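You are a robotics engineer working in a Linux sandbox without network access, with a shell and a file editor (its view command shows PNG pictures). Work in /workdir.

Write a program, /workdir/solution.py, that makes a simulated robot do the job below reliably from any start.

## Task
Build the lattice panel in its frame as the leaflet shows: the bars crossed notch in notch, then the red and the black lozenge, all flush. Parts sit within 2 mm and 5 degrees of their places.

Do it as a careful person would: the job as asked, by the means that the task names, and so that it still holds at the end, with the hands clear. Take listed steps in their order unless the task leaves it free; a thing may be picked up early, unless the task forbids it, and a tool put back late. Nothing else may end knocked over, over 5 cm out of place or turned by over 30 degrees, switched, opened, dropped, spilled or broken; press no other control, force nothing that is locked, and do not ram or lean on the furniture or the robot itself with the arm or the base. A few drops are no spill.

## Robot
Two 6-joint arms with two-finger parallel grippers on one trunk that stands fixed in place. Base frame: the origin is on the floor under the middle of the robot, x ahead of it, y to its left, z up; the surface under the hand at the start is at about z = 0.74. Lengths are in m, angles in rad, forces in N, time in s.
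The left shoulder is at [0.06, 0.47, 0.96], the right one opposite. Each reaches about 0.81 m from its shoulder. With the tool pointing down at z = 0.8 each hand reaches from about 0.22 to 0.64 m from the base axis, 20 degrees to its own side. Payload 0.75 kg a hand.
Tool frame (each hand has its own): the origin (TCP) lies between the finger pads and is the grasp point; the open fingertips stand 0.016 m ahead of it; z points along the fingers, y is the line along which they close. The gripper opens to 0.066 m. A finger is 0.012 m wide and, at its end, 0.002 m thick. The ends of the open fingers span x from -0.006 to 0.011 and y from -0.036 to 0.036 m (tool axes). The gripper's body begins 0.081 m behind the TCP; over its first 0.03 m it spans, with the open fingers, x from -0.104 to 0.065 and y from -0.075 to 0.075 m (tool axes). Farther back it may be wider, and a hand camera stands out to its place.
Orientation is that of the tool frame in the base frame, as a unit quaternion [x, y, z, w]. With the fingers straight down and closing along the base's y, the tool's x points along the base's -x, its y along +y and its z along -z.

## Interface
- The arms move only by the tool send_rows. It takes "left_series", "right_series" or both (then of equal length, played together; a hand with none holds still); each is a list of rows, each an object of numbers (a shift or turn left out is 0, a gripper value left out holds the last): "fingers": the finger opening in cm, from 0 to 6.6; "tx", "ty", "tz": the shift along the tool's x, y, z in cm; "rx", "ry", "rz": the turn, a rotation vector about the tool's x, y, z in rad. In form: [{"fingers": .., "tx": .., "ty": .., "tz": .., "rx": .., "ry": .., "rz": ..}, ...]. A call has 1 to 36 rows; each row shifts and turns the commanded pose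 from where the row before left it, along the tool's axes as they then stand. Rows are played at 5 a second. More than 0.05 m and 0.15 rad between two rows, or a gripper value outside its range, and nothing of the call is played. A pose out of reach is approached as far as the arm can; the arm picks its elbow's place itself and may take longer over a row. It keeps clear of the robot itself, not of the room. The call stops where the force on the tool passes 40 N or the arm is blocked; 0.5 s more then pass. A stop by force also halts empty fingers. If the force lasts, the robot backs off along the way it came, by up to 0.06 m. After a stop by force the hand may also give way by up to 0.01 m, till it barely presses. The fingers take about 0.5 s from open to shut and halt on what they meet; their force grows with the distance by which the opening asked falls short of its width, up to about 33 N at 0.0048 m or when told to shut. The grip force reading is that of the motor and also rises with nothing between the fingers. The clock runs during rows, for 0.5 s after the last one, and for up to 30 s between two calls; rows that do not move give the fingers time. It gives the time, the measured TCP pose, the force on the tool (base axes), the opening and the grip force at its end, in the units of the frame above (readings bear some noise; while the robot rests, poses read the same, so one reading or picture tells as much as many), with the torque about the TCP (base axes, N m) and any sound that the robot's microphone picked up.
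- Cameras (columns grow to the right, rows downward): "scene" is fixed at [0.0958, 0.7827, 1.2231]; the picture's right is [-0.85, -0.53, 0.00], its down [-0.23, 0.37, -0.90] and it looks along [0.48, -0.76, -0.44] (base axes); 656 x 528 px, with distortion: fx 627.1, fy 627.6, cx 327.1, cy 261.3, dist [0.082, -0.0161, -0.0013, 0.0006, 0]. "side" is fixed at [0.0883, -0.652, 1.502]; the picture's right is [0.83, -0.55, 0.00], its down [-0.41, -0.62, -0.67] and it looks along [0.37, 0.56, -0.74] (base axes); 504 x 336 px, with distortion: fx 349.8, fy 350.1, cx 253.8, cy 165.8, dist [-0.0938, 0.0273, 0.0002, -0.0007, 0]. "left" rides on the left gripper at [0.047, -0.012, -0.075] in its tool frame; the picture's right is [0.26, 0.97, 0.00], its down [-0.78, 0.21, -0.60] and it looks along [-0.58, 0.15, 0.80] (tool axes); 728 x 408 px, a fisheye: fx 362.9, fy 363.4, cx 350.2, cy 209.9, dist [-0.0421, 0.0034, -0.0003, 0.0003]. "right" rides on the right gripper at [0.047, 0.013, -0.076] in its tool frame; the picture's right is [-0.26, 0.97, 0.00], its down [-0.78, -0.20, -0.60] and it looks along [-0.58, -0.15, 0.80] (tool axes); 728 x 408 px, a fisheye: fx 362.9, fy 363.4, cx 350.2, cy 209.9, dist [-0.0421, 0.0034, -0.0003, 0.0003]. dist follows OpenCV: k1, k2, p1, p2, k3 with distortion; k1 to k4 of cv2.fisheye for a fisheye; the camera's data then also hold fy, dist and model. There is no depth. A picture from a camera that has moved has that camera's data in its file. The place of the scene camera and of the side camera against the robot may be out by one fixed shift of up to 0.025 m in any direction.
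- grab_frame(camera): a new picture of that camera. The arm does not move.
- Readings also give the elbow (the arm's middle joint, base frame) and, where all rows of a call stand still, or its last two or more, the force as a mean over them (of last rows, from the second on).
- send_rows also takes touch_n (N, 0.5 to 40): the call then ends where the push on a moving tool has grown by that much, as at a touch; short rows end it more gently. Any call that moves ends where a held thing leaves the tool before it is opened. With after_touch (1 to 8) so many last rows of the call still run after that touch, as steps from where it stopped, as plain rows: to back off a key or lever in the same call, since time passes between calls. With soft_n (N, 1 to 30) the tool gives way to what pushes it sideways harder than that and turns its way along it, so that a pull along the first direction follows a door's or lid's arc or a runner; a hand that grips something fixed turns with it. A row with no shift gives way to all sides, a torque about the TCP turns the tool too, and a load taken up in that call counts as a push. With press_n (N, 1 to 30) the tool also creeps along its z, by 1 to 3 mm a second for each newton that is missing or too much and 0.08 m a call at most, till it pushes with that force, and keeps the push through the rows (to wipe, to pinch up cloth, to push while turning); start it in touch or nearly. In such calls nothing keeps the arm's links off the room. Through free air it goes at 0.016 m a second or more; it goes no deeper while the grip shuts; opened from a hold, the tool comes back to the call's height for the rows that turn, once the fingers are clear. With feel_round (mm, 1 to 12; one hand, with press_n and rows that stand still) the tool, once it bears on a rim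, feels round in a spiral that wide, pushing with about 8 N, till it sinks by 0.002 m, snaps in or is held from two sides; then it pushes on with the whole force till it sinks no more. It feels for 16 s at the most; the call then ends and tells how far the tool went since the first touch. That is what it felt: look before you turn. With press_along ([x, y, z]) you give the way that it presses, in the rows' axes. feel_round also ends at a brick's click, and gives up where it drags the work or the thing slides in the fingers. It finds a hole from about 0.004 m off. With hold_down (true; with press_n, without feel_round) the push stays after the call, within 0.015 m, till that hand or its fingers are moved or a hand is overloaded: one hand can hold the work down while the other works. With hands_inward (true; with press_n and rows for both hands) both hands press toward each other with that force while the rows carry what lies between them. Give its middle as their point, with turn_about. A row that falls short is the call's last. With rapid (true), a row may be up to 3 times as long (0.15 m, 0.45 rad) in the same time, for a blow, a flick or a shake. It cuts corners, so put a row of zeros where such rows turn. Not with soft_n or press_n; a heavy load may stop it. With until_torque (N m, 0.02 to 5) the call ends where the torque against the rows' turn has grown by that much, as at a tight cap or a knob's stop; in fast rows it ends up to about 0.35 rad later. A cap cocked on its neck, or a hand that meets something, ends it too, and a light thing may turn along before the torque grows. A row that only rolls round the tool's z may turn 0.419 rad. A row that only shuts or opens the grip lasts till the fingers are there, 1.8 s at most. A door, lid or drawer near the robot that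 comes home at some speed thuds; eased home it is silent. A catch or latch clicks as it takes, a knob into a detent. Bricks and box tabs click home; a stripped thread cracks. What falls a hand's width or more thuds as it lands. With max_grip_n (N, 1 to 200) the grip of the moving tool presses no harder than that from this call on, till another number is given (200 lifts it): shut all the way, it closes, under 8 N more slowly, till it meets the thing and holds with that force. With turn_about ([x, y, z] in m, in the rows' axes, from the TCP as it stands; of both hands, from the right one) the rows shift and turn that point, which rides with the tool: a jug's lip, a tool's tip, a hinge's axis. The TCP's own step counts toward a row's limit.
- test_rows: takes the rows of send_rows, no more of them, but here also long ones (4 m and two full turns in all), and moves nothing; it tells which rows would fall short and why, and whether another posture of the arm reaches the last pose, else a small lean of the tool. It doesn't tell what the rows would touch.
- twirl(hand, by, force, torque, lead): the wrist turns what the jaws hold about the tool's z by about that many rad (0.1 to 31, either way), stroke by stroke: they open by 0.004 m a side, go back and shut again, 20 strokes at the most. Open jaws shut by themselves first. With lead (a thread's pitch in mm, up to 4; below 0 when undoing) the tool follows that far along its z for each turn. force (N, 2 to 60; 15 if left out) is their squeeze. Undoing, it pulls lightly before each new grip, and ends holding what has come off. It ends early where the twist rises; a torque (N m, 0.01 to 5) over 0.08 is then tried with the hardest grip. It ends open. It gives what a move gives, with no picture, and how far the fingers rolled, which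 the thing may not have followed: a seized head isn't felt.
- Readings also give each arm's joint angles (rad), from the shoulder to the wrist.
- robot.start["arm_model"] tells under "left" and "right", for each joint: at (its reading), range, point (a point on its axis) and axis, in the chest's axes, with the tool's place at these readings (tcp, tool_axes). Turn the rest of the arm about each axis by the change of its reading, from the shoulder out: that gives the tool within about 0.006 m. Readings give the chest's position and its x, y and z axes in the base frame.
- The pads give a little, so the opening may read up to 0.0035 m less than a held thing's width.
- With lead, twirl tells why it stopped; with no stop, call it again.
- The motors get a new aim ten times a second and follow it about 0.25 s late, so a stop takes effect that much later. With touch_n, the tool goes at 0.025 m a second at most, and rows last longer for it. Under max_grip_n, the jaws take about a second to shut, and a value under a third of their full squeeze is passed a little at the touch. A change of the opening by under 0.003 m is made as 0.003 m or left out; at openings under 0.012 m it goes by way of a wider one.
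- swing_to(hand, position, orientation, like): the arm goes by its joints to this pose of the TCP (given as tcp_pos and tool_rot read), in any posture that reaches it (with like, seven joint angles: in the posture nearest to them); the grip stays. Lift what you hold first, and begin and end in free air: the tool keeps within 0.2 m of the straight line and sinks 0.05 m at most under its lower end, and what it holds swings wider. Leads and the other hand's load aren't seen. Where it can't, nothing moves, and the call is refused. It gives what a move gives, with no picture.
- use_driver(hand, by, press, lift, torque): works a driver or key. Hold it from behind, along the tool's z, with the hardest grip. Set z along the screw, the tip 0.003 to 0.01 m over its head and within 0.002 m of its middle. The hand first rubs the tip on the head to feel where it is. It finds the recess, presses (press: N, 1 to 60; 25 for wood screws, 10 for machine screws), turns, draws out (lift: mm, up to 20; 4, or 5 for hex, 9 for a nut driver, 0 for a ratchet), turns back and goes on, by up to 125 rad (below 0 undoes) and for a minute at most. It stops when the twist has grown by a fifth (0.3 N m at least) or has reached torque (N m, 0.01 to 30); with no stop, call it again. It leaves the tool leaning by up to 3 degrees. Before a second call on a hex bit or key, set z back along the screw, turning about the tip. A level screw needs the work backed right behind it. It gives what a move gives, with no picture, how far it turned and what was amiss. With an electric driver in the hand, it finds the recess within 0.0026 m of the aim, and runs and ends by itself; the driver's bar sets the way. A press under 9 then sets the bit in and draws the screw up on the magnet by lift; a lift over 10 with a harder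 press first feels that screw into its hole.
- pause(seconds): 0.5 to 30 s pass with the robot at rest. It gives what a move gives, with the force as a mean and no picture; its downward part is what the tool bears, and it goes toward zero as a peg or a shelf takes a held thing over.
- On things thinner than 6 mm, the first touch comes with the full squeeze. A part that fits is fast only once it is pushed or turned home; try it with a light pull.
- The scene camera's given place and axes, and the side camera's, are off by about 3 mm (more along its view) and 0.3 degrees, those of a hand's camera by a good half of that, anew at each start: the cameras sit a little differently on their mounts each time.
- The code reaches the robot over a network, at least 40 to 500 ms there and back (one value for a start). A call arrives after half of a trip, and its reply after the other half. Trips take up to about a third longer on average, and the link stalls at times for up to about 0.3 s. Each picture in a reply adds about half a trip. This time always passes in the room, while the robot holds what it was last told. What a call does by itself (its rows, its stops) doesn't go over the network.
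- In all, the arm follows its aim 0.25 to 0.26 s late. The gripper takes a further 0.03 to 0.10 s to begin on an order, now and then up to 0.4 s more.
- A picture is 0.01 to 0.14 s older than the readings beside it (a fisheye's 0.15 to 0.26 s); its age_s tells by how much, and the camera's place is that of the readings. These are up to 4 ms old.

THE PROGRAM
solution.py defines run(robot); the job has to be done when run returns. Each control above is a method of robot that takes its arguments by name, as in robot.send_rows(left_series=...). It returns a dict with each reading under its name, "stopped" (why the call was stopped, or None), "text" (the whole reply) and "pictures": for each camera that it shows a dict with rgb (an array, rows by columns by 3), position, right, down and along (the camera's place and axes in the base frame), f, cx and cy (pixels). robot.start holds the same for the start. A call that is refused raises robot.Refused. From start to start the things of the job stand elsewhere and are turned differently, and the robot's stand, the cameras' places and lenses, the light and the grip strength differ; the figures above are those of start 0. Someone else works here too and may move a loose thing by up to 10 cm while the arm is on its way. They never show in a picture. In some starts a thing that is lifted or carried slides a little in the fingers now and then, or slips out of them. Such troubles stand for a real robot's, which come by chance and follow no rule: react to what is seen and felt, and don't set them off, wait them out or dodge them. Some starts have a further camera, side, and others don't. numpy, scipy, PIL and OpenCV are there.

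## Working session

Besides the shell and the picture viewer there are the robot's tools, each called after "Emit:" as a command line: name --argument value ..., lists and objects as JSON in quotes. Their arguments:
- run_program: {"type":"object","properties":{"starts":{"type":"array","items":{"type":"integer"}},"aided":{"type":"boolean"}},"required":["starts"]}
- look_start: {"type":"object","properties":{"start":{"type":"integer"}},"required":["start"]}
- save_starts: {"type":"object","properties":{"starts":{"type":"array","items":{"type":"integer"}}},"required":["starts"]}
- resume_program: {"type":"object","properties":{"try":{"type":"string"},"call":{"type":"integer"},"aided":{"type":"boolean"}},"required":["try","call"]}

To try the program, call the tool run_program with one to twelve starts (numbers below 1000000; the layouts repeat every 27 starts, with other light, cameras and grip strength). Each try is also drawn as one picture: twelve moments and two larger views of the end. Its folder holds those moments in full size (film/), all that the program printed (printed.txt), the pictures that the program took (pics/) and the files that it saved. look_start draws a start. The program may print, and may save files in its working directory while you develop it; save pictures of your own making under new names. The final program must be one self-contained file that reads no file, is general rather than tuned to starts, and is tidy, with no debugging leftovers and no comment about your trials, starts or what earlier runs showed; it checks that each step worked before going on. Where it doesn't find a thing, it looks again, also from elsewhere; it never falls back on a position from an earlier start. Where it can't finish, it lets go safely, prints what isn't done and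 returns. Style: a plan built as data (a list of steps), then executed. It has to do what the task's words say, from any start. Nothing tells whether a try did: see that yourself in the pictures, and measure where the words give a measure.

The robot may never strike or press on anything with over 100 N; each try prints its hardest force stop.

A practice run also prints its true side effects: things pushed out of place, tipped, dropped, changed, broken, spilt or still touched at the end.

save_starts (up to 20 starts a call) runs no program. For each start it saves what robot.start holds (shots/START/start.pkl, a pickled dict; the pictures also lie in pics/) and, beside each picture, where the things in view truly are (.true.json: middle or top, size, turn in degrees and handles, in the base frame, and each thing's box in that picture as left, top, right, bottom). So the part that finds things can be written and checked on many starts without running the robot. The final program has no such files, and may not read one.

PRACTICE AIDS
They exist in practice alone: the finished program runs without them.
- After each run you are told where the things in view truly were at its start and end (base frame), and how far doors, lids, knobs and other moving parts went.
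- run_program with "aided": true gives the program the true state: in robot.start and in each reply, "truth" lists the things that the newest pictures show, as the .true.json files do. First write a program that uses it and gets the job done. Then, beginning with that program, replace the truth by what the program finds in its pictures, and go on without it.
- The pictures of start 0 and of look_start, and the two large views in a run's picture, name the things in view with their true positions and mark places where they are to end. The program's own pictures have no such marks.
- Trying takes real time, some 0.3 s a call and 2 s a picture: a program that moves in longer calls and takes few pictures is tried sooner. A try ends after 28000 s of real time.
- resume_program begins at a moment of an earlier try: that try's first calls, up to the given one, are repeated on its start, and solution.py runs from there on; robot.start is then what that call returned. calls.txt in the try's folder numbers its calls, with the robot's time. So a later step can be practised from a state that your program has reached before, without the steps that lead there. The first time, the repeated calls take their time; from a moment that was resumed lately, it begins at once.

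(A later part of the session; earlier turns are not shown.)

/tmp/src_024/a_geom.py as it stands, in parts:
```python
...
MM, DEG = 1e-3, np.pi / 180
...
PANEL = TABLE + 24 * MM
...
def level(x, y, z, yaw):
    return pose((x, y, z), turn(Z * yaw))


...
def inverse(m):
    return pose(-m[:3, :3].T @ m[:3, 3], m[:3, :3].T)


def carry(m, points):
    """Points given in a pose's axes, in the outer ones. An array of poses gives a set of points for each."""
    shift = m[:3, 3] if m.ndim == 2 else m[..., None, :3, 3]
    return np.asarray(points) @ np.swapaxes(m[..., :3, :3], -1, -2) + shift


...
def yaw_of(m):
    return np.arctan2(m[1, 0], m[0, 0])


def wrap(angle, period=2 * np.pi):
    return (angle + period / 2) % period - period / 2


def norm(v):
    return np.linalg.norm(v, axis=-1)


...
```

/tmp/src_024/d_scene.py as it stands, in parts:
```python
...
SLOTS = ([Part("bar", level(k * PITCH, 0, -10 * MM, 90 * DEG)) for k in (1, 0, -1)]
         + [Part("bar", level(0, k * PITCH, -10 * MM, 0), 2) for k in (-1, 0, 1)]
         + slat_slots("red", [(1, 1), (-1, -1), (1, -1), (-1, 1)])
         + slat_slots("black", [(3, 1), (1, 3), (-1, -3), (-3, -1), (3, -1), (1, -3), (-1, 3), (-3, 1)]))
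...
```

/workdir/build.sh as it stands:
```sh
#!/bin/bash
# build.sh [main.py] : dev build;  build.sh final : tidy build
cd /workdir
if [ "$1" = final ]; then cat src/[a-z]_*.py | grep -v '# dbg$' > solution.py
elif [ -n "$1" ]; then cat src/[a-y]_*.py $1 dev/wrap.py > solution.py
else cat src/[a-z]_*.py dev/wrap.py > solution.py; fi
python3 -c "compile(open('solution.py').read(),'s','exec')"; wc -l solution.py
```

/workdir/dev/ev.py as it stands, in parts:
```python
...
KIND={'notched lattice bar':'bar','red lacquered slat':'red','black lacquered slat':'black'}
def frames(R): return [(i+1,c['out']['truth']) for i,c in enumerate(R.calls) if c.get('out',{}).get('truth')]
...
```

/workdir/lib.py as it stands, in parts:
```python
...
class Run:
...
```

View /workdir/v/a.png

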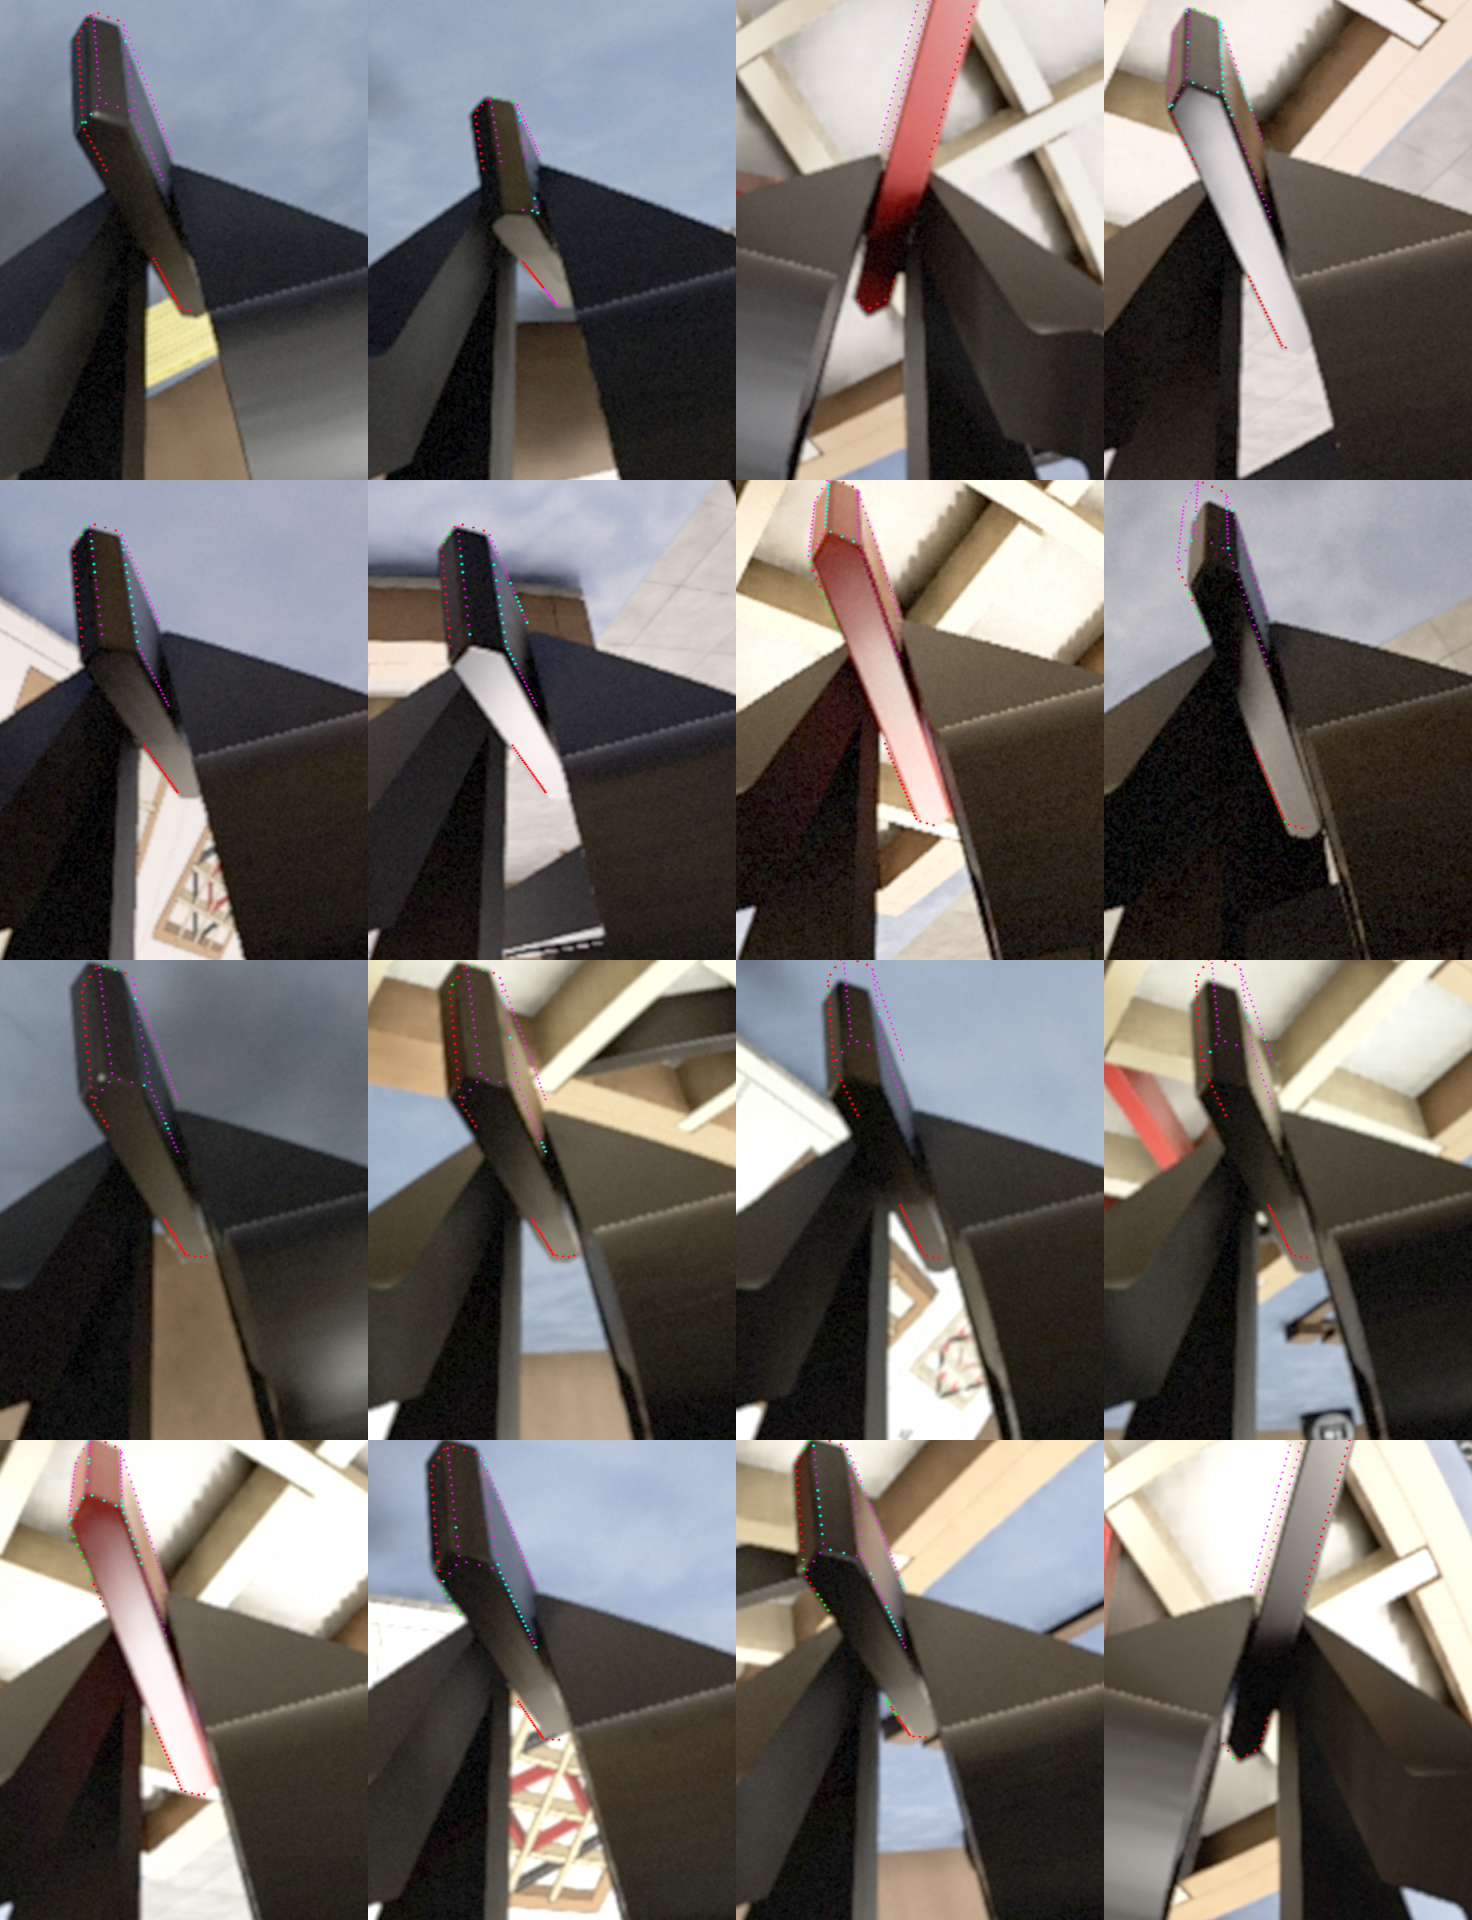

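```bash
cd /workdir && cat > dev/q6.py <<'E'
from ev import *
# per-slot errors over distinct truth samples
for pat in sys.argv[1:]:
  for d in sorted(glob.glob('runs/'+pat)):
    R=Run(d[5:]);y=yaw_of([n for n in R.notes if n['tag']=='cal'][0]['frame']);S={}
    for i,T in frames(R):
        f=[t for t in T if t['name']=='lattice frame']
        if not f: continue
        f=f[0];F=level(*f['centre'][:2],PANEL,y+wrap(f['yaw']*DEG-y,np.pi/2));y=yaw_of(F)
        for t in T:
            if t['name'] in KIND:
                p=carry(inverse(F),t['centre'])
                for k,s in enumerate(SLOTS):
                    if s.kind==KIND[t['name']] and norm(p-s.place[:3,3])<.006 and abs(wrap(t['yaw']*DEG-y-yaw_of(s.place),np.pi))<.3:
                        S.setdefault(k,[]).append(tuple((carry(inverse(s.place),p)/MM).round(1)))
    for k,v in sorted(S.items()):
        u=list(dict.fromkeys(v))
        if norm(np.array(v[-1])[:2])>1.3: print(d[5:],k,' '.join('(%.1f %.1f %.1f)'%x for x in u[-7:]))
E
./r dev/q6.py '027*' '022*'
```

```text
027_start100 14 (0.2 0.9 5.5) (0.2 0.9 0.5) (0.2 0.9 -0.5) (-0.5 0.3 -0.5) (-1.3 -0.4 -0.5) (-1.3 0.5 -0.5)
027_start101 10 (-0.0 -0.0 4.5) (0.7 -0.7 0.5) (-0.7 -0.7 -0.5) (-1.4 -0.0 -0.5) (-0.0 -0.0 -0.5) (-0.7 0.7 -0.5) (-0.0 0.7 -0.5)
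027_start102 15 (1.8 0.1 1.5) (1.0 0.7 -0.5) (1.2 -0.7 -0.5) (1.1 -0.2 -0.5) (1.1 -1.1 -0.5)
027_start114 13 (1.4 -0.7 5.5) (1.4 -0.7 -0.5) (0.7 -1.4 -0.5)
027_start121 5 (0.1 0.2 -0.0) (-0.9 0.3 -0.0) (1.1 0.1 -0.0) (-0.9 0.2 -0.0) (-0.0 -0.9 -0.0) (0.1 0.1 -0.0) (-0.9 1.2 -0.0)
027_start121 11 (-0.1 -0.3 -0.5) (-0.9 -1.0 -0.5) (0.7 0.3 -0.5) (-0.8 0.4 -0.5) (-0.8 -0.4 -0.5) (-0.0 0.2 -0.5) (-1.4 0.3 -0.5)
027_start123 12 (0.0 -0.7 -0.5) (-0.7 -0.0 -0.5) (-0.7 -0.7 -0.5) (-1.4 -0.7 -0.5)
027_start123 15 (-0.7 -0.0 0.5) (-0.7 -0.0 -0.5) (-0.0 0.7 -0.5) (-0.7 0.7 -0.5) (-1.4 0.7 -0.5)
027_start95 13 (0.7 -0.9 0.5) (0.7 -0.9 -0.5) (1.4 -0.1 -0.5) (0.0 -1.1 -0.5) (1.3 -0.4 -0.5)
027_start95 17 (-0.8 -0.6 1.5) (-0.8 -0.6 -0.5) (-1.0 0.2 -0.5) (-1.6 -1.2 -0.5)
022_start10 16 (0.2 -1.0 3.5) (-0.4 -0.3 -0.5) (0.2 -1.0 -0.5) (0.2 -1.0 0.5) (-0.6 -0.5 -0.5) (0.1 -1.9 -0.5)
022_start16 6 (-0.6 0.4 0.5) (-0.6 0.4 -0.5) (-0.7 -0.2 -0.5) (0.1 0.4 -0.5) (0.8 0.2 -0.5) (-1.3 0.4 -0.5)
022_start2 8 (-0.7 0.0 5.5) (-0.7 0.0 0.5) (-0.7 0.0 -0.5) (-0.0 -0.7 -0.5) (-1.4 0.0 -0.5) (-0.7 0.7 -0.5) (-0.0 -0.0 -0.5)
022_start2 10 (-0.7 0.0 0.5) (-0.7 0.0 -0.5) (0.0 -1.4 -0.5) (-0.7 -0.7 -0.5) (0.1 0.0 -0.5) (-0.7 0.7 -0.5)
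022_start2 14 (0.0 0.7 0.5) (0.0 0.7 -0.5) (-1.4 -0.0 -0.5) (-0.7 0.7 -0.5) (-0.7 -0.7 -0.5) (-0.0 0.0 -0.5)
022_start2 17 (-0.7 0.8 0.5) (-0.7 0.8 -0.5) (0.0 0.1 -0.5) (-0.7 -0.7 -0.5) (-1.4 0.0 -0.5)
022_start4 2 (0.0 -0.0 -0.0) (-1.0 -0.0 -0.0) (-0.0 1.0 -0.0) (-1.0 1.0 -0.0) (-1.0 -1.0 -0.0) (-0.0 -1.0 -0.0) (1.0 -1.0 -0.0)
022_start5 8 (-0.0 0.7 5.5) (-0.0 0.7 0.5) (-0.0 0.7 -0.5) (0.0 -0.1 -0.5) (-0.1 1.3 -0.5)
022_start9 9 (-0.4 1.4 4.5) (-0.4 1.4 -0.5) (0.2 0.6 -0.5) (0.3 1.4 -0.5)
```

```bash
cd /workdir && sed -n 330,530p src/b_vision.py; ./build.sh final; cat > dev/lint.py <<'E'
import ast,re,collections
src=open('/workdir/solution.py').read();T=ast.parse(src)
uses=collections.Counter()
for n in ast.walk(T):
    if isinstance(n,ast.Name) and isinstance(n.ctx,ast.Load): uses[n.id]+=1
    if isinstance(n,ast.Attribute) and isinstance(n.ctx,ast.Load): uses['.'+n.attr]+=1
defs=[]
for n in T.body:
    if isinstance(n,(ast.FunctionDef,ast.ClassDef)):
        defs.append(n.name)
        if isinstance(n,ast.ClassDef):
            for m in n.body:
                if isinstance(m,ast.FunctionDef) and not m.name.startswith('__'): defs.append('.'+m.name)
                if isinstance(m,ast.AnnAssign): defs.append('.'+m.target.id)
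    elif isinstance(n,ast.Assign): defs+=[x.id for t in n.targets for x in ast.walk(t) if isinstance(x,ast.Name)]
    elif isinstance(n,(ast.Import,ast.ImportFrom)): defs+=[a.asname or a.name for a in n.names]
defs+=['.'+n.attr for n in ast.walk(T) if isinstance(n,ast.Attribute) and isinstance(n.ctx,ast.Store)]
print('unused',sorted({d for d in defs if not uses[d]}))
print('twice',[d for d,c in collections.Counter(d for d in defs if d[0]!='.').items() if c>1])
import builtins
for f in ast.walk(T):
    if isinstance(f,ast.FunctionDef):
        st={x.id for x in ast.walk(f) if isinstance(x,ast.Name) and isinstance(x.ctx,ast.Store)}|{a.arg for x in ast.walk(f) if isinstance(x,ast.arguments) for a in x.args+([x.vararg] if x.vararg else [])}|{x.name for x in ast.walk(f) if isinstance(x,(ast.FunctionDef,ast.ExceptHandler)) and x is not f}
        ld={x.id for x in ast.walk(f) if isinstance(x,ast.Name) and isinstance(x.ctx,ast.Load)}
        u=st-ld-{'_','self'}
        if u: print(f.name,'unused locals',u)
for f in [n for n in T.body if isinstance(n,ast.FunctionDef)]+[m for n in T.body if isinstance(n,ast.ClassDef) for m in n.body if isinstance(m,ast.FunctionDef)]:
    st={x.id for x in ast.walk(f) if isinstance(x,ast.Name) and isinstance(x.ctx,ast.Store)}|{a.arg for x in ast.walk(f) if isinstance(x,ast.arguments) for a in x.args+([x.vararg] if x.vararg else [])}|{x.name for x in ast.walk(f) if isinstance(x,(ast.FunctionDef,ast.ExceptHandler))}
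    und={x.id for x in ast.walk(f) if isinstance(x,ast.Name) and isinstance(x.ctx,ast.Load)}-st-set(defs)-set(dir(builtins))
    if und: print(f.name,'UNDEFINED',und)
print('long lines',[(i+1,len(l)) for i,l in enumerate(src.split('\n')) if len(l)>140], 'note' in uses and uses['note'])
E
python3 dev/lint.py
```

```text
def notch_contrast(views, place):
    """How clearly the views show the edges of a bar's notches where this pose puts them."""
    contrast = []
    for view in views:
        points, tangent, _, _, _ = visible_edges(view, SHAPES["bar"], place, ())
        points = points[(np.abs(tangent @ place[:3, 0]) < 0.5) & (np.abs(carry(inverse(place), points)[:, 0]) < 0.1)]
        if len(points):
            line = lookup(view.rgb, view.pixels(points[:, None] + np.linspace(-3, 3, 13)[:, None] * MM * place[:3, 0]))
            contrast += list(norm(line[:, 3:] - line[:, :-3]).max(1))
    return np.mean(contrast) if contrast else 0.0


def fit_fingers(view, mount):
    """The tool's pose in the camera's frame, from the fingers' outline."""
    view.camera = np.eye(4)
    place = guess = inverse(mount)
    edges = finger_outline(view.opening)
    for radius in (16, 8, 3, 2):
        points, tangent, outward = carry(place, edges[:, 0]), edges[:, 1] @ place[:3, :3].T, edges[:, 2] @ place[:3, :3].T
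        found, normal, good = find_edges(view, "finger", points, tangent, outward, np.ones(len(points), bool), radius)
        place, information, _ = refine(view, place, guess, spread(guess, 2, 0.3, np.zeros(3)),
                                       points[good], found[good], normal[good], radius)
    return Fit(place, information)


# ---------------------------------------------------------------- searching the table

CELL = 2 * MM


class Ground:
    """A grid over a stretch of the table, onto which pictures are laid out."""

    def __init__(self, x0, x1, y0, y1):
        self.origin = np.array([x0, y0])
        self.points = np.stack(np.meshgrid(np.arange(x0, x1, CELL), np.arange(y0, y1, CELL), indexing="ij"), -1)

    @classmethod
    def around(cls, place, half):
        x, y = place[:2, 3]
        return cls(x - half, x + half, y - half, y + half)

    def at_height(self, height):
        return np.dstack([self.points, np.full(self.points.shape[:2], height)])

    def cells(self, points):
        """Column and row of the points in a map over this grid."""
        return (points[..., 1::-1] - self.origin[::-1]) / CELL

    def bare(self, views):
        """How plainly the best view shows the table itself at each spot."""
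        points, best = self.at_height(TABLE), 0
        for view in views:
            at = view.pixels(points)
            best = np.maximum(best, lookup(view.clear, at) * view.likeness("table", at))
        return best

    def average(self, views, cue, height):
        """The cue's mean over the views at this height, and how well each spot is seen."""
        points = self.at_height(height)
        total = weights = 0
        for view in views:
            at, sight = view.pixels(points), view.eye - points
            weight = lookup(view.clear, at) * ramp(sight[..., 2] / norm(sight), 0.4, 0.85) * ramp(norm(sight), 0.75, 0.4)
            total, weights = total + weight * view.likeness(cue, at), weights + weight
        return total / (weights + 1e-6), np.minimum(weights * 4, 1)

    def matches(self, views, shape, height, yaws, count, within=np.inf):
        """The best level poses of a shape that lie apart from each other, each with a score up to 1."""
        mean, known = self.average(views, shape.cue, height)
        evidence = ((mean - 0.5) * known).astype(np.float32)
        score, yaw_at, out = np.full(evidence.shape, -1.0), np.zeros(evidence.shape), []
        for yaw in yaws:
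            kernel = template(shape, yaw)
            match = cv2.filter2D(evidence, -1, kernel, borderType=cv2.BORDER_CONSTANT) + kernel.sum() / 2
            score, yaw_at = np.maximum(match, score), np.where(match > score, yaw, yaw_at)
        score[norm(self.points - self.points.mean((0, 1))) > within] = -1
        for _ in range(count):
            at = np.unravel_index(score.argmax(), score.shape)
            place = level(*self.points[at], height, yaw_at[at])
            out.append((float(score[at]), place))
            local = np.abs((self.points - place[:2, 3]) @ place[:2, :2])
            score[(local < shape.size[:2] / 2 + (10 * MM, 15 * MM)).all(-1)] = -1
        return out


def template(shape, yaw):
    """A kernel that favours the shape's material inside its outline and none around it."""
    half = shape.size[:2] / 2
    ticks = np.arange(-int(norm(half + 16 * MM) / CELL), int(norm(half + 16 * MM) / CELL) + 1) * CELL
    local = np.stack(np.meshgrid(ticks, ticks, indexing="ij"), -1) @ turn(Z * yaw)[:2, :2]
    outside = (np.abs(local) - half).max(-1)
    if shape.cue == "frame":
        outside = np.maximum(outside, FRAME_IN - FRAME_OUT - outside)
    core = ramp(outside, 1 * MM, -1 * MM)
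    around = ramp(np.abs(outside - 12 * MM), 4 * MM, 2 * MM)
    ends = around * (np.abs(local[..., 1]) < half[1]) * (shape.cue == "black")
    return (core / core.sum() - around / around.sum() - 0.8 * ends / max(ends.sum(), 1)).astype(np.float32)


# ---------------------------------------------------------------- calibration

@dataclass
class ArmModel:
    """What turns joint readings into the true poses of a hand and its camera."""
    hand: str
    mount: np.ndarray
    offsets: np.ndarray = field(default_factory=lambda: np.zeros(9))
    cast: np.ndarray = field(default_factory=lambda: np.zeros(3))

    def tool(self, q):
        return pose(self.offsets[6:]) @ forward(self.hand, q + self.offsets[:6])

    def joints(self, tool):
        return joints(self.hand, pose(-self.offsets[6:]) @ tool) - self.offsets[:6]


def camera_spread(view, place, shift, tilt):
    """How a thing's pose seems to vary because the camera's pose is uncertain."""
    return spread(place, shift, tilt, view.eye)


def whitener(information, slack):
    return np.linalg.inv(np.linalg.cholesky(np.linalg.inv(information + 1e-3 * np.eye(6)) + slack))


def solve_arms(given, frame, sightings, finger_fits):
    """Joint offsets, camera mounts and the frame's pose that best explain the sightings."""
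    prior = np.r_[np.array([15, 15, 20, 30, 30, 45]) * 1e-3, np.ones(3) * 1.5 * MM, np.ones(3) * 2 * MM, np.ones(3) * 0.3 * DEG]

    def unpack(v):
        models = {}
        for hand, own in zip(HANDS, v[3:].reshape(2, -1) * prior):
            models[hand] = ArmModel(hand, nudged(given[hand].mount, own[9:]), own[:9], given[hand].cast)
        return models, nudged(frame, np.array([v[0], v[1], 0, 0, 0, v[2]]) * 0.03)

    def misses(v):
        models, place = unpack(v)
        out = [v]
        for view, camera, found, white in sightings:
            model = models[view.hand]
            out.append(white @ gap(camera @ inverse(model.tool(view.q) @ model.mount) @ place, found))
        for hand, found, white in finger_fits:
            out.append(white @ gap(inverse(models[hand].mount), found))
        return np.concatenate(out)

    v = np.zeros(33)
    for scale in (1e3, 30, 10, 4, 3, 3):
        miss = misses(v)
        weight = np.r_[np.ones(33), np.repeat(1 / (1 + (norm(miss[33:].reshape(-1, 6)) / scale) ** 2), 6)]
        jacobian = np.array([misses(v + 1e-4 * step) - miss for step in np.eye(33)]).T / 1e-4
        v -= np.linalg.solve(jacobian.T * weight @ jacobian, jacobian.T @ (weight * miss))
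    return unpack(v)


def colour_cast(views):
    """A camera's tint, as log gains of red, green and blue, judged by the table's blue."""
    samples = []
    for view in views:
        light, rg, gb = view.colours()
        blue = (rg + gb < -0.15) & (light > np.log(80)) & (view.clear > 0)
        samples.append(np.c_[rg[blue], gb[blue]][::20])
    rg, gb = np.median(np.concatenate(samples), 0)
    return np.array([rg + 0.11, 0, -gb - 0.20]).clip(-0.12, 0.12)


def find_frame(views):
    return Ground(0.2, 0.85, -0.35, 0.45).matches(views, SHAPES["frame"], PANEL, np.arange(-45, 45, 3) * DEG, 1)[0]


def calibrate(views, given):
    """Calibrates both arms on their pictures of the frame; gives their models and the frame's pose."""
    finger_fits = []
    for view in views:
        found = fit_fingers(view.calibrate(given[view.hand]), given[view.hand].mount)
        finger_fits.append((view.hand, found.pose, whitener(found.information, spread(found.pose, 1.0, 0.5))))
        view.calibrate(given[view.hand])
    shape, frame = SHAPES["frame"], find_frame(views)[1]
    for shift, tilt, radii in ((8, 2.5, (24, 24, 12, 12, 6, 3, 2)), (4, 1.5, (20, 12, 6, 3, 2)), (2, 0.7, (10, 5, 3, 2))):
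        sightings = []
        for view in views:
            start = frame
            if shift > 5:
                yaws = yaw_of(frame) + np.arange(-6, 7, 2) * DEG
                start = Ground.around(frame, 0.2).matches([view], shape, PANEL, yaws, 1, 0.045)[0][1]
            found = fit(view, shape, frame, camera_spread(view, frame, shift, tilt), radii=radii, start=start)
            if found.seen > 0.25 and found.support > 0.65:
                slack = camera_spread(view, frame, 0.5, 0.15) + spread(frame, 0.05, 0.02)
                sightings.append((view, view.camera, found.pose, whitener(found.information, slack)))
        models, frame = solve_arms(given, frame, sightings, finger_fits)
        for view in views:
            view.calibrate(models[view.hand])
    return models, frame, sightings

2084 solution.py
unused ['run']
twice []
long lines [(1832, 145), (1980, 143)] False
```

```bash
cd /workdir && sed -n '1832p;1980p' solution.py; rm -rf /tmp/src_029; cp -r src /tmp/src_029; ./build.sh
```

```text
            press_on(bench, slot.moved(raised(bench.frame, max(0.0, ends @ (0.5 - 0.33 * side, 0.5 + 0.33 * side)))), 0.33 * side * slot.size[0])
    if slot not in bench.filled and not np.isfinite([seat_costs(bench, arm, slot, grips(slot)[0]).min() for arm in bench.arms.values()]).any():
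2162 solution.py
```

Emit:
run_program --starts '[136,137,138,139,143,152,158,159,160,161,157,178]' --aided true

```text
start 136: the program ran to its end; ended at 1085 s after 544 calls; force stops 0; side effects: none; picture: runs/029_start136/film.png
truly, at the start (base frame, m): lattice frame middle [0.601, 0.1, 0.752], turned -82.0 degrees; notched lattice bar middle [0.547, 0.488, 0.756], turned -3.0 degrees; notched lattice bar middle [0.546, 0.454, 0.756], turned -3.0 degrees; notched lattice bar middle [0.544, 0.42, 0.756], turned -3.0 degrees; notched lattice bar middle [0.542, 0.386, 0.756], turned -3.0 degrees; notched lattice bar middle [0.541, 0.352, 0.756], turned -3.0 degrees; notched lattice bar middle [0.539, 0.318, 0.756], turned -3.0 degrees; red lacquered slat middle [0.396, 0.161, 0.749], turned -109.0 degrees; red lacquered slat middle [0.508, -0.251, 0.755], turned 0.0 degrees; red lacquered slat middle [0.644, -0.403, 0.749], turned -46.0 degrees; red lacquered slat middle [0.612, -0.285, 0.755], turned 0.0 degrees; black lacquered slat middle [0.697, -0.146, 0.749], turned 63.0 degrees; black lacquered slat middle [0.493, -0.362, 0.749], turned 124.0 degrees; black lacquered slat middle [0.418, -0.185, 0.749], turned 7.0 degrees; black lacquered slat middle [0.418, -0.276, 0.749], turned -103.0 degrees; black lacquered slat middle [0.401, -0.067, 0.749], turned 85.0 degrees
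truly, at the end (base frame, m): 
bring the frame within reach: the hand missed the frame's rail
The panel is built.
real 1599 cpu 72 calls 544

start 137: the program ran to its end; ended at 865 s after 467 calls; force stops 0; side effects: none; picture: runs/029_start137/film.png
truly, at the start (base frame, m): lattice frame middle [0.526, -0.038, 0.752], turned -87.0 degrees; notched lattice bar middle [0.46, 0.315, 0.756], turned 0.0 degrees; notched lattice bar middle [0.46, 0.281, 0.756], turned 0.0 degrees; notched lattice bar middle [0.46, 0.247, 0.756], turned 0.0 degrees; notched lattice bar middle [0.535, 0.436, 0.75], turned -39.0 degrees; notched lattice bar middle [0.46, 0.179, 0.756], turned 0.0 degrees; notched lattice bar middle [0.46, 0.145, 0.756], turned 0.0 degrees; red lacquered slat middle [0.313, -0.514, 0.749], turned -23.0 degrees; red lacquered slat middle [0.585, -0.203, 0.749], turned -3.0 degrees; red lacquered slat middle [0.512, -0.333, 0.755], turned 0.0 degrees; red lacquered slat middle [0.337, -0.185, 0.749], turned -154.0 degrees; black lacquered slat middle [0.408, -0.265, 0.755], turned 0.0 degrees; black lacquered slat middle [0.293, -0.417, 0.749], turned 132.0 degrees; black lacquered slat middle [0.425, -0.534, 0.749], turned 117.0 degrees; black lacquered slat middle [0.689, -0.351, 0.749], turned 144.0 degrees; black lacquered slat middle [0.626, -0.282, 0.749], turned -144.0 degrees
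truly, at the end (base frame, m): 
The panel is built.
real 1360 cpu 60 calls 467

start 138: the program ran to its end; ended at 873 s after 473 calls; force stops 0; side effects: none; picture: runs/029_start138/film.png
truly, at the start (base frame, m): lattice frame middle [0.491, 0.094, 0.752], turned -89.0 degrees; notched lattice bar middle [0.434, 0.455, 0.756], turned 2.0 degrees; notched lattice bar middle [0.435, 0.421, 0.756], turned 2.0 degrees; notched lattice bar middle [0.436, 0.387, 0.756], turned 2.0 degrees; notched lattice bar middle [0.437, 0.353, 0.756], turned 2.0 degrees; notched lattice bar middle [0.438, 0.319, 0.756], turned 2.0 degrees; notched lattice bar middle [0.439, 0.285, 0.756], turned 2.0 degrees; red lacquered slat middle [0.3, -0.276, 0.749], turned 84.0 degrees; red lacquered slat middle [0.637, -0.317, 0.749], turned 178.0 degrees; red lacquered slat middle [0.512, -0.183, 0.755], turned 0.0 degrees; red lacquered slat middle [0.707, -0.211, 0.749], turned -48.0 degrees; black lacquered slat middle [0.523, -0.384, 0.749], turned -45.0 degrees; black lacquered slat middle [0.308, -0.157, 0.749], turned -71.0 degrees; black lacquered slat middle [0.573, -0.064, 0.749], turned 172.0 degrees; black lacquered slat middle [0.408, -0.285, 0.755], turned 0.0 degrees; black lacquered slat middle [0.512, -0.115, 0.755], turned 0.0 degrees
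truly, at the end (base frame, m): 
The panel is built.
real 1337 cpu 60 calls 473

start 139: the program ran to its end; ended at 925 s after 465 calls; force stops 0; side effects: none; picture: runs/029_start139/film.png
truly, at the start (base frame, m): lattice frame middle [0.475, -0.01, 0.752], turned -90.0 degrees; notched lattice bar middle [0.414, 0.379, 0.756], turned 4.0 degrees; notched lattice bar middle [0.416, 0.345, 0.756], turned 4.0 degrees; notched lattice bar middle [0.418, 0.311, 0.756], turned 4.0 degrees; notched lattice bar middle [0.47, 0.465, 0.75], turned -16.0 degrees; notched lattice bar middle [0.423, 0.244, 0.756], turned 4.0 degrees; notched lattice bar middle [0.425, 0.21, 0.756], turned 4.0 degrees; red lacquered slat middle [0.369, -0.179, 0.749], turned -13.0 degrees; red lacquered slat middle [0.408, -0.351, 0.755], turned 0.0 degrees; red lacquered slat middle [0.624, -0.196, 0.749], turned 162.0 degrees; red lacquered slat middle [0.602, -0.298, 0.749], turned -136.0 degrees; black lacquered slat middle [0.414, -0.474, 0.749], turned -51.0 degrees; black lacquered slat middle [0.408, -0.283, 0.755], turned 0.0 degrees; black lacquered slat middle [0.408, -0.317, 0.755], turned 0.0 degrees; black lacquered slat middle [0.642, -0.464, 0.749], turned 43.0 degrees; black lacquered slat middle [0.657, -0.277, 0.749], turned 79.0 degrees
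truly, at the end (base frame, m): 
The panel is built.
real 1444 cpu 62 calls 465

start 143: the program ran to its end; ended at 876 s after 491 calls; force stops 0; side effects: none; picture: runs/029_start143/film.png
truly, at the start (base frame, m): lattice frame middle [0.534, 0.041, 0.752], turned -92.0 degrees; notched lattice bar middle [0.434, 0.41, 0.756], turned 4.0 degrees; notched lattice bar middle [0.437, 0.376, 0.756], turned 4.0 degrees; notched lattice bar middle [0.439, 0.342, 0.756], turned 4.0 degrees; notched lattice bar middle [0.411, 0.525, 0.75], turned 172.0 degrees; notched lattice bar middle [0.336, 0.067, 0.75], turned 74.0 degrees; notched lattice bar middle [0.445, 0.24, 0.756], turned 4.0 degrees; red lacquered slat middle [0.655, -0.272, 0.749], turned -106.0 degrees; red lacquered slat middle [0.408, -0.301, 0.755], turned 0.0 degrees; red lacquered slat middle [0.592, -0.386, 0.749], turned -173.0 degrees; red lacquered slat middle [0.512, -0.335, 0.755], turned 0.0 degrees; black lacquered slat middle [0.316, -0.291, 0.749], turned -51.0 degrees; black lacquered slat middle [0.408, -0.233, 0.755], turned 0.0 degrees; black lacquered slat middle [0.457, -0.474, 0.749], turned -151.0 degrees; black lacquered slat middle [0.311, -0.43, 0.749], turned 128.0 degrees; black lacquered slat middle [0.614, -0.202, 0.749], turned -153.0 degrees
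truly, at the end (base frame, m): lattice frame middle [0.512, 0.051, 0.752], turned -87.0 degrees; notched lattice bar middle [0.513, 0.051, 0.754], turned 3.0 degrees; notched lattice bar middle [0.51, 0.109, 0.754], turned 3.0 degrees; notched lattice bar middle [0.515, -0.007, 0.754], turned 3.0 degrees; notched lattice bar middle [0.513, 0.051, 0.754], turned 93.0 degrees; notched lattice bar middle [0.455, 0.048, 0.754], turned 93.0 degrees; notched lattice bar middle [0.571, 0.053, 0.754], turned -87.0 degrees; red lacquered slat middle [0.482, 0.078, 0.753], turned -132.0 degrees; red lacquered slat middle [0.543, 0.023, 0.753], turned 48.0 degrees; red lacquered slat middle [0.54, 0.081, 0.753], turned -42.0 degrees; red lacquered slat middle [0.485, 0.02, 0.753], turned -42.0 degrees; black lacquered slat middle [0.487, -0.038, 0.753], turned -42.0 degrees; black lacquered slat middle [0.425, 0.076, 0.753], turned 48.0 degrees; black lacquered slat middle [0.537, 0.139, 0.753], turned -43.0 degrees; black lacquered slat middle [0.427, 0.017, 0.753], turned 138.0 degrees; black lacquered slat middle [0.601, 0.025, 0.753], turned -133.0 degrees
The panel is built.
real 1414 cpu 61 calls 491

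start 152: the program ran to its end; ended at 954 s after 495 calls; force stops 0; side effects: none; picture: runs/029_start152/film.png
truly, at the start (base frame, m): lattice frame middle [0.518, 0.06, 0.752], turned -93.0 degrees; notched lattice bar middle [0.46, 0.415, 0.756], turned 0.0 degrees; notched lattice bar middle [0.46, 0.381, 0.756], turned 0.0 degrees; notched lattice bar middle [0.46, 0.347, 0.756], turned 0.0 degrees; notched lattice bar middle [0.46, 0.313, 0.756], turned 0.0 degrees; notched lattice bar middle [0.46, 0.279, 0.756], turned 0.0 degrees; notched lattice bar middle [0.466, 0.489, 0.75], turned -176.0 degrees; red lacquered slat middle [0.467, -0.426, 0.749], turned -38.0 degrees; red lacquered slat middle [0.408, -0.301, 0.755], turned 0.0 degrees; red lacquered slat middle [0.604, -0.139, 0.749], turned -54.0 degrees; red lacquered slat middle [0.608, -0.25, 0.749], turned 109.0 degrees; black lacquered slat middle [0.288, 0.064, 0.749], turned -106.0 degrees; black lacquered slat middle [0.314, -0.216, 0.749], turned 143.0 degrees; black lacquered slat middle [0.408, -0.267, 0.755], turned 0.0 degrees; black lacquered slat middle [0.623, -0.34, 0.749], turned -120.0 degrees; black lacquered slat middle [0.426, -0.118, 0.749], turned -10.0 degrees
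truly, at the end (base frame, m): 
The panel is built.
real 1468 cpu 59 calls 495

start 158: the program ran to its end; ended at 884 s after 497 calls; force stops 0; side effects: none; picture: runs/029_start158/film.png
truly, at the start (base frame, m): lattice frame middle [0.494, -0.064, 0.752], turned 92.0 degrees; notched lattice bar middle [0.478, 0.299, 0.756], turned -10.0 degrees; notched lattice bar middle [0.472, 0.266, 0.756], turned -10.0 degrees; notched lattice bar middle [0.467, 0.232, 0.756], turned -10.0 degrees; notched lattice bar middle [0.461, 0.199, 0.756], turned -10.0 degrees; notched lattice bar middle [0.455, 0.165, 0.756], turned -10.0 degrees; notched lattice bar middle [0.528, 0.451, 0.75], turned -9.0 degrees; red lacquered slat middle [0.408, -0.299, 0.755], turned 0.0 degrees; red lacquered slat middle [0.408, -0.401, 0.755], turned 0.0 degrees; red lacquered slat middle [0.568, -0.23, 0.749], turned 172.0 degrees; red lacquered slat middle [0.682, -0.501, 0.749], turned -149.0 degrees; black lacquered slat middle [0.633, -0.447, 0.749], turned -168.0 degrees; black lacquered slat middle [0.3, -0.33, 0.749], turned -53.0 degrees; black lacquered slat middle [0.351, -0.529, 0.749], turned -179.0 degrees; black lacquered slat middle [0.522, -0.501, 0.749], turned -23.0 degrees; black lacquered slat middle [0.705, -0.395, 0.749], turned 15.0 degrees
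truly, at the end (base frame, m): lattice frame middle [0.474, -0.055, 0.752], turned 94.0 degrees; notched lattice bar middle [0.478, -0.112, 0.754], turned 5.0 degrees; notched lattice bar middle [0.474, -0.055, 0.754], turned 5.0 degrees; notched lattice bar middle [0.469, 0.003, 0.754], turned 4.0 degrees; notched lattice bar middle [0.474, -0.055, 0.754], turned -85.0 degrees; notched lattice bar middle [0.532, -0.05, 0.754], turned -86.0 degrees; notched lattice bar middle [0.416, -0.059, 0.754], turned -86.0 degrees; red lacquered slat middle [0.505, -0.081, 0.753], turned 49.0 degrees; red lacquered slat middle [0.447, -0.085, 0.753], turned -40.0 degrees; red lacquered slat middle [0.443, -0.028, 0.753], turned -131.0 degrees; red lacquered slat middle [0.5, -0.024, 0.753], turned 139.0 degrees; black lacquered slat middle [0.496, 0.035, 0.753], turned -41.0 degrees; black lacquered slat middle [0.563, -0.077, 0.753], turned 49.0 degrees; black lacquered slat middle [0.389, -0.091, 0.753], turned 140.0 degrees; black lacquered slat middle [0.452, -0.144, 0.753], turned -41.0 degrees; black lacquered slat middle [0.384, -0.033, 0.753], turned -130.0 degrees
The panel is built.
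real 1400 cpu 65 calls 497

start 159: the program ran to its end; ended at 1135 s after 524 calls; force stops 0; side effects: none; picture: runs/029_start159/film.png
truly, at the start (base frame, m): lattice frame middle [0.538, -0.03, 0.752], turned -90.0 degrees; notched lattice bar middle [0.562, 0.337, 0.756], turned 9.0 degrees; notched lattice bar middle [0.568, 0.303, 0.756], turned 9.0 degrees; notched lattice bar middle [0.574, 0.27, 0.756], turned 9.0 degrees; notched lattice bar middle [0.579, 0.236, 0.756], turned 9.0 degrees; notched lattice bar middle [0.585, 0.203, 0.756], turned 9.0 degrees; notched lattice bar middle [0.59, 0.169, 0.756], turned 9.0 degrees; red lacquered slat middle [0.358, -0.14, 0.749], turned 24.0 degrees; red lacquered slat middle [0.669, -0.254, 0.749], turned 12.0 degrees; red lacquered slat middle [0.606, -0.516, 0.749], turned 115.0 degrees; red lacquered slat middle [0.661, -0.302, 0.749], turned -4.0 degrees; black lacquered slat middle [0.458, -0.265, 0.755], turned 0.0 degrees; black lacquered slat middle [0.537, -0.23, 0.749], turned -177.0 degrees; black lacquered slat middle [0.375, -0.362, 0.749], turned 47.0 degrees; black lacquered slat middle [0.421, -0.551, 0.749], turned 36.0 degrees; black lacquered slat middle [0.657, -0.396, 0.749], turned 141.0 degrees
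truly, at the end (base frame, m): 
bring the frame within reach: the frame is not where it was
The panel is built.
real 1635 cpu 77 calls 524

start 160: the program ran to its end; ended at 1092 s after 573 calls; force stops 0; side effects: none; picture: runs/029_start160/film.png
truly, at the start (base frame, m): lattice frame middle [0.483, 0.106, 0.752], turned -92.0 degrees; notched lattice bar middle [0.538, 0.491, 0.756], turned -28.0 degrees; notched lattice bar middle [0.522, 0.461, 0.756], turned -28.0 degrees; notched lattice bar middle [0.506, 0.43, 0.756], turned -28.0 degrees; notched lattice bar middle [0.491, 0.4, 0.756], turned -28.0 degrees; notched lattice bar middle [0.475, 0.37, 0.756], turned -28.0 degrees; notched lattice bar middle [0.459, 0.34, 0.756], turned -28.0 degrees; red lacquered slat middle [0.627, -0.085, 0.749], turned -168.0 degrees; red lacquered slat middle [0.408, -0.251, 0.755], turned 0.0 degrees; red lacquered slat middle [0.393, -0.404, 0.749], turned -173.0 degrees; red lacquered slat middle [0.512, -0.285, 0.755], turned 0.0 degrees; black lacquered slat middle [0.408, -0.115, 0.755], turned 0.0 degrees; black lacquered slat middle [0.393, -0.072, 0.749], turned -158.0 degrees; black lacquered slat middle [0.29, 0.038, 0.749], turned -77.0 degrees; black lacquered slat middle [0.597, -0.346, 0.749], turned -99.0 degrees; black lacquered slat middle [0.3, -0.161, 0.749], turned -35.0 degrees
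truly, at the end (base frame, m): 
bring the frame within reach: the frame is not where it was
The panel is built.
real 1667 cpu 85 calls 573

start 161: the program ran to its end; ended at 968 s after 530 calls; force stops 0; side effects: none; picture: runs/029_start161/film.png
truly, at the start (base frame, m): lattice frame middle [0.545, -0.043, 0.752], turned -88.0 degrees; notched lattice bar middle [0.614, 0.335, 0.756], turned -1.0 degrees; notched lattice bar middle [0.614, 0.301, 0.756], turned -1.0 degrees; notched lattice bar middle [0.613, 0.267, 0.756], turned -1.0 degrees; notched lattice bar middle [0.649, 0.439, 0.75], turned 3.0 degrees; notched lattice bar middle [0.612, 0.199, 0.756], turned -1.0 degrees; notched lattice bar middle [0.611, 0.165, 0.756], turned -1.0 degrees; red lacquered slat middle [0.518, -0.553, 0.749], turned -18.0 degrees; red lacquered slat middle [0.422, -0.225, 0.749], turned 27.0 degrees; red lacquered slat middle [0.733, -0.285, 0.749], turned 69.0 degrees; red lacquered slat middle [0.41, -0.436, 0.749], turned -50.0 degrees; black lacquered slat middle [0.508, -0.265, 0.755], turned 0.0 degrees; black lacquered slat middle [0.51, -0.502, 0.749], turned -24.0 degrees; black lacquered slat middle [0.388, -0.334, 0.749], turned -103.0 degrees; black lacquered slat middle [0.508, -0.435, 0.755], turned 0.0 degrees; black lacquered slat middle [0.781, -0.397, 0.749], turned 40.0 degrees
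truly, at the end (base frame, m): 
The panel is built.
real 1494 cpu 63 calls 530

start 157: the program ran to its end; ended at 1015 s after 545 calls; force stops 0; side effects: none; picture: runs/029_start157/film.png
truly, at the start (base frame, m): lattice frame middle [0.468, 0.164, 0.752], turned -90.0 degrees; notched lattice bar middle [0.562, 0.527, 0.756], turned -3.0 degrees; notched lattice bar middle [0.56, 0.493, 0.756], turned -3.0 degrees; notched lattice bar middle [0.558, 0.459, 0.756], turned -3.0 degrees; notched lattice bar middle [0.556, 0.425, 0.756], turned -3.0 degrees; notched lattice bar middle [0.554, 0.391, 0.756], turned -3.0 degrees; notched lattice bar middle [0.552, 0.357, 0.756], turned -3.0 degrees; red lacquered slat middle [0.62, -0.069, 0.749], turned -115.0 degrees; red lacquered slat middle [0.37, -0.329, 0.749], turned 20.0 degrees; red lacquered slat middle [0.294, 0.044, 0.749], turned 65.0 degrees; red lacquered slat middle [0.316, -0.14, 0.749], turned -16.0 degrees; black lacquered slat middle [0.421, 0.001, 0.749], turned 169.0 degrees; black lacquered slat middle [0.318, -0.287, 0.749], turned 2.0 degrees; black lacquered slat middle [0.629, -0.322, 0.749], turned 56.0 degrees; black lacquered slat middle [0.443, -0.274, 0.743], turned 179.0 degrees; black lacquered slat middle [0.639, -0.183, 0.749], turned 111.0 degrees
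truly, at the end (base frame, m): 
The panel is built.
real 1501 cpu 79 calls 545

start 178: the program ran to its end; ended at 1000 s after 502 calls; force stops 0; side effects: none; picture: runs/029_start178/film.png
truly, at the start (base frame, m): 
truly, at the end (base frame, m): 
The panel is built.
real 1521 cpu 63 calls 502
```

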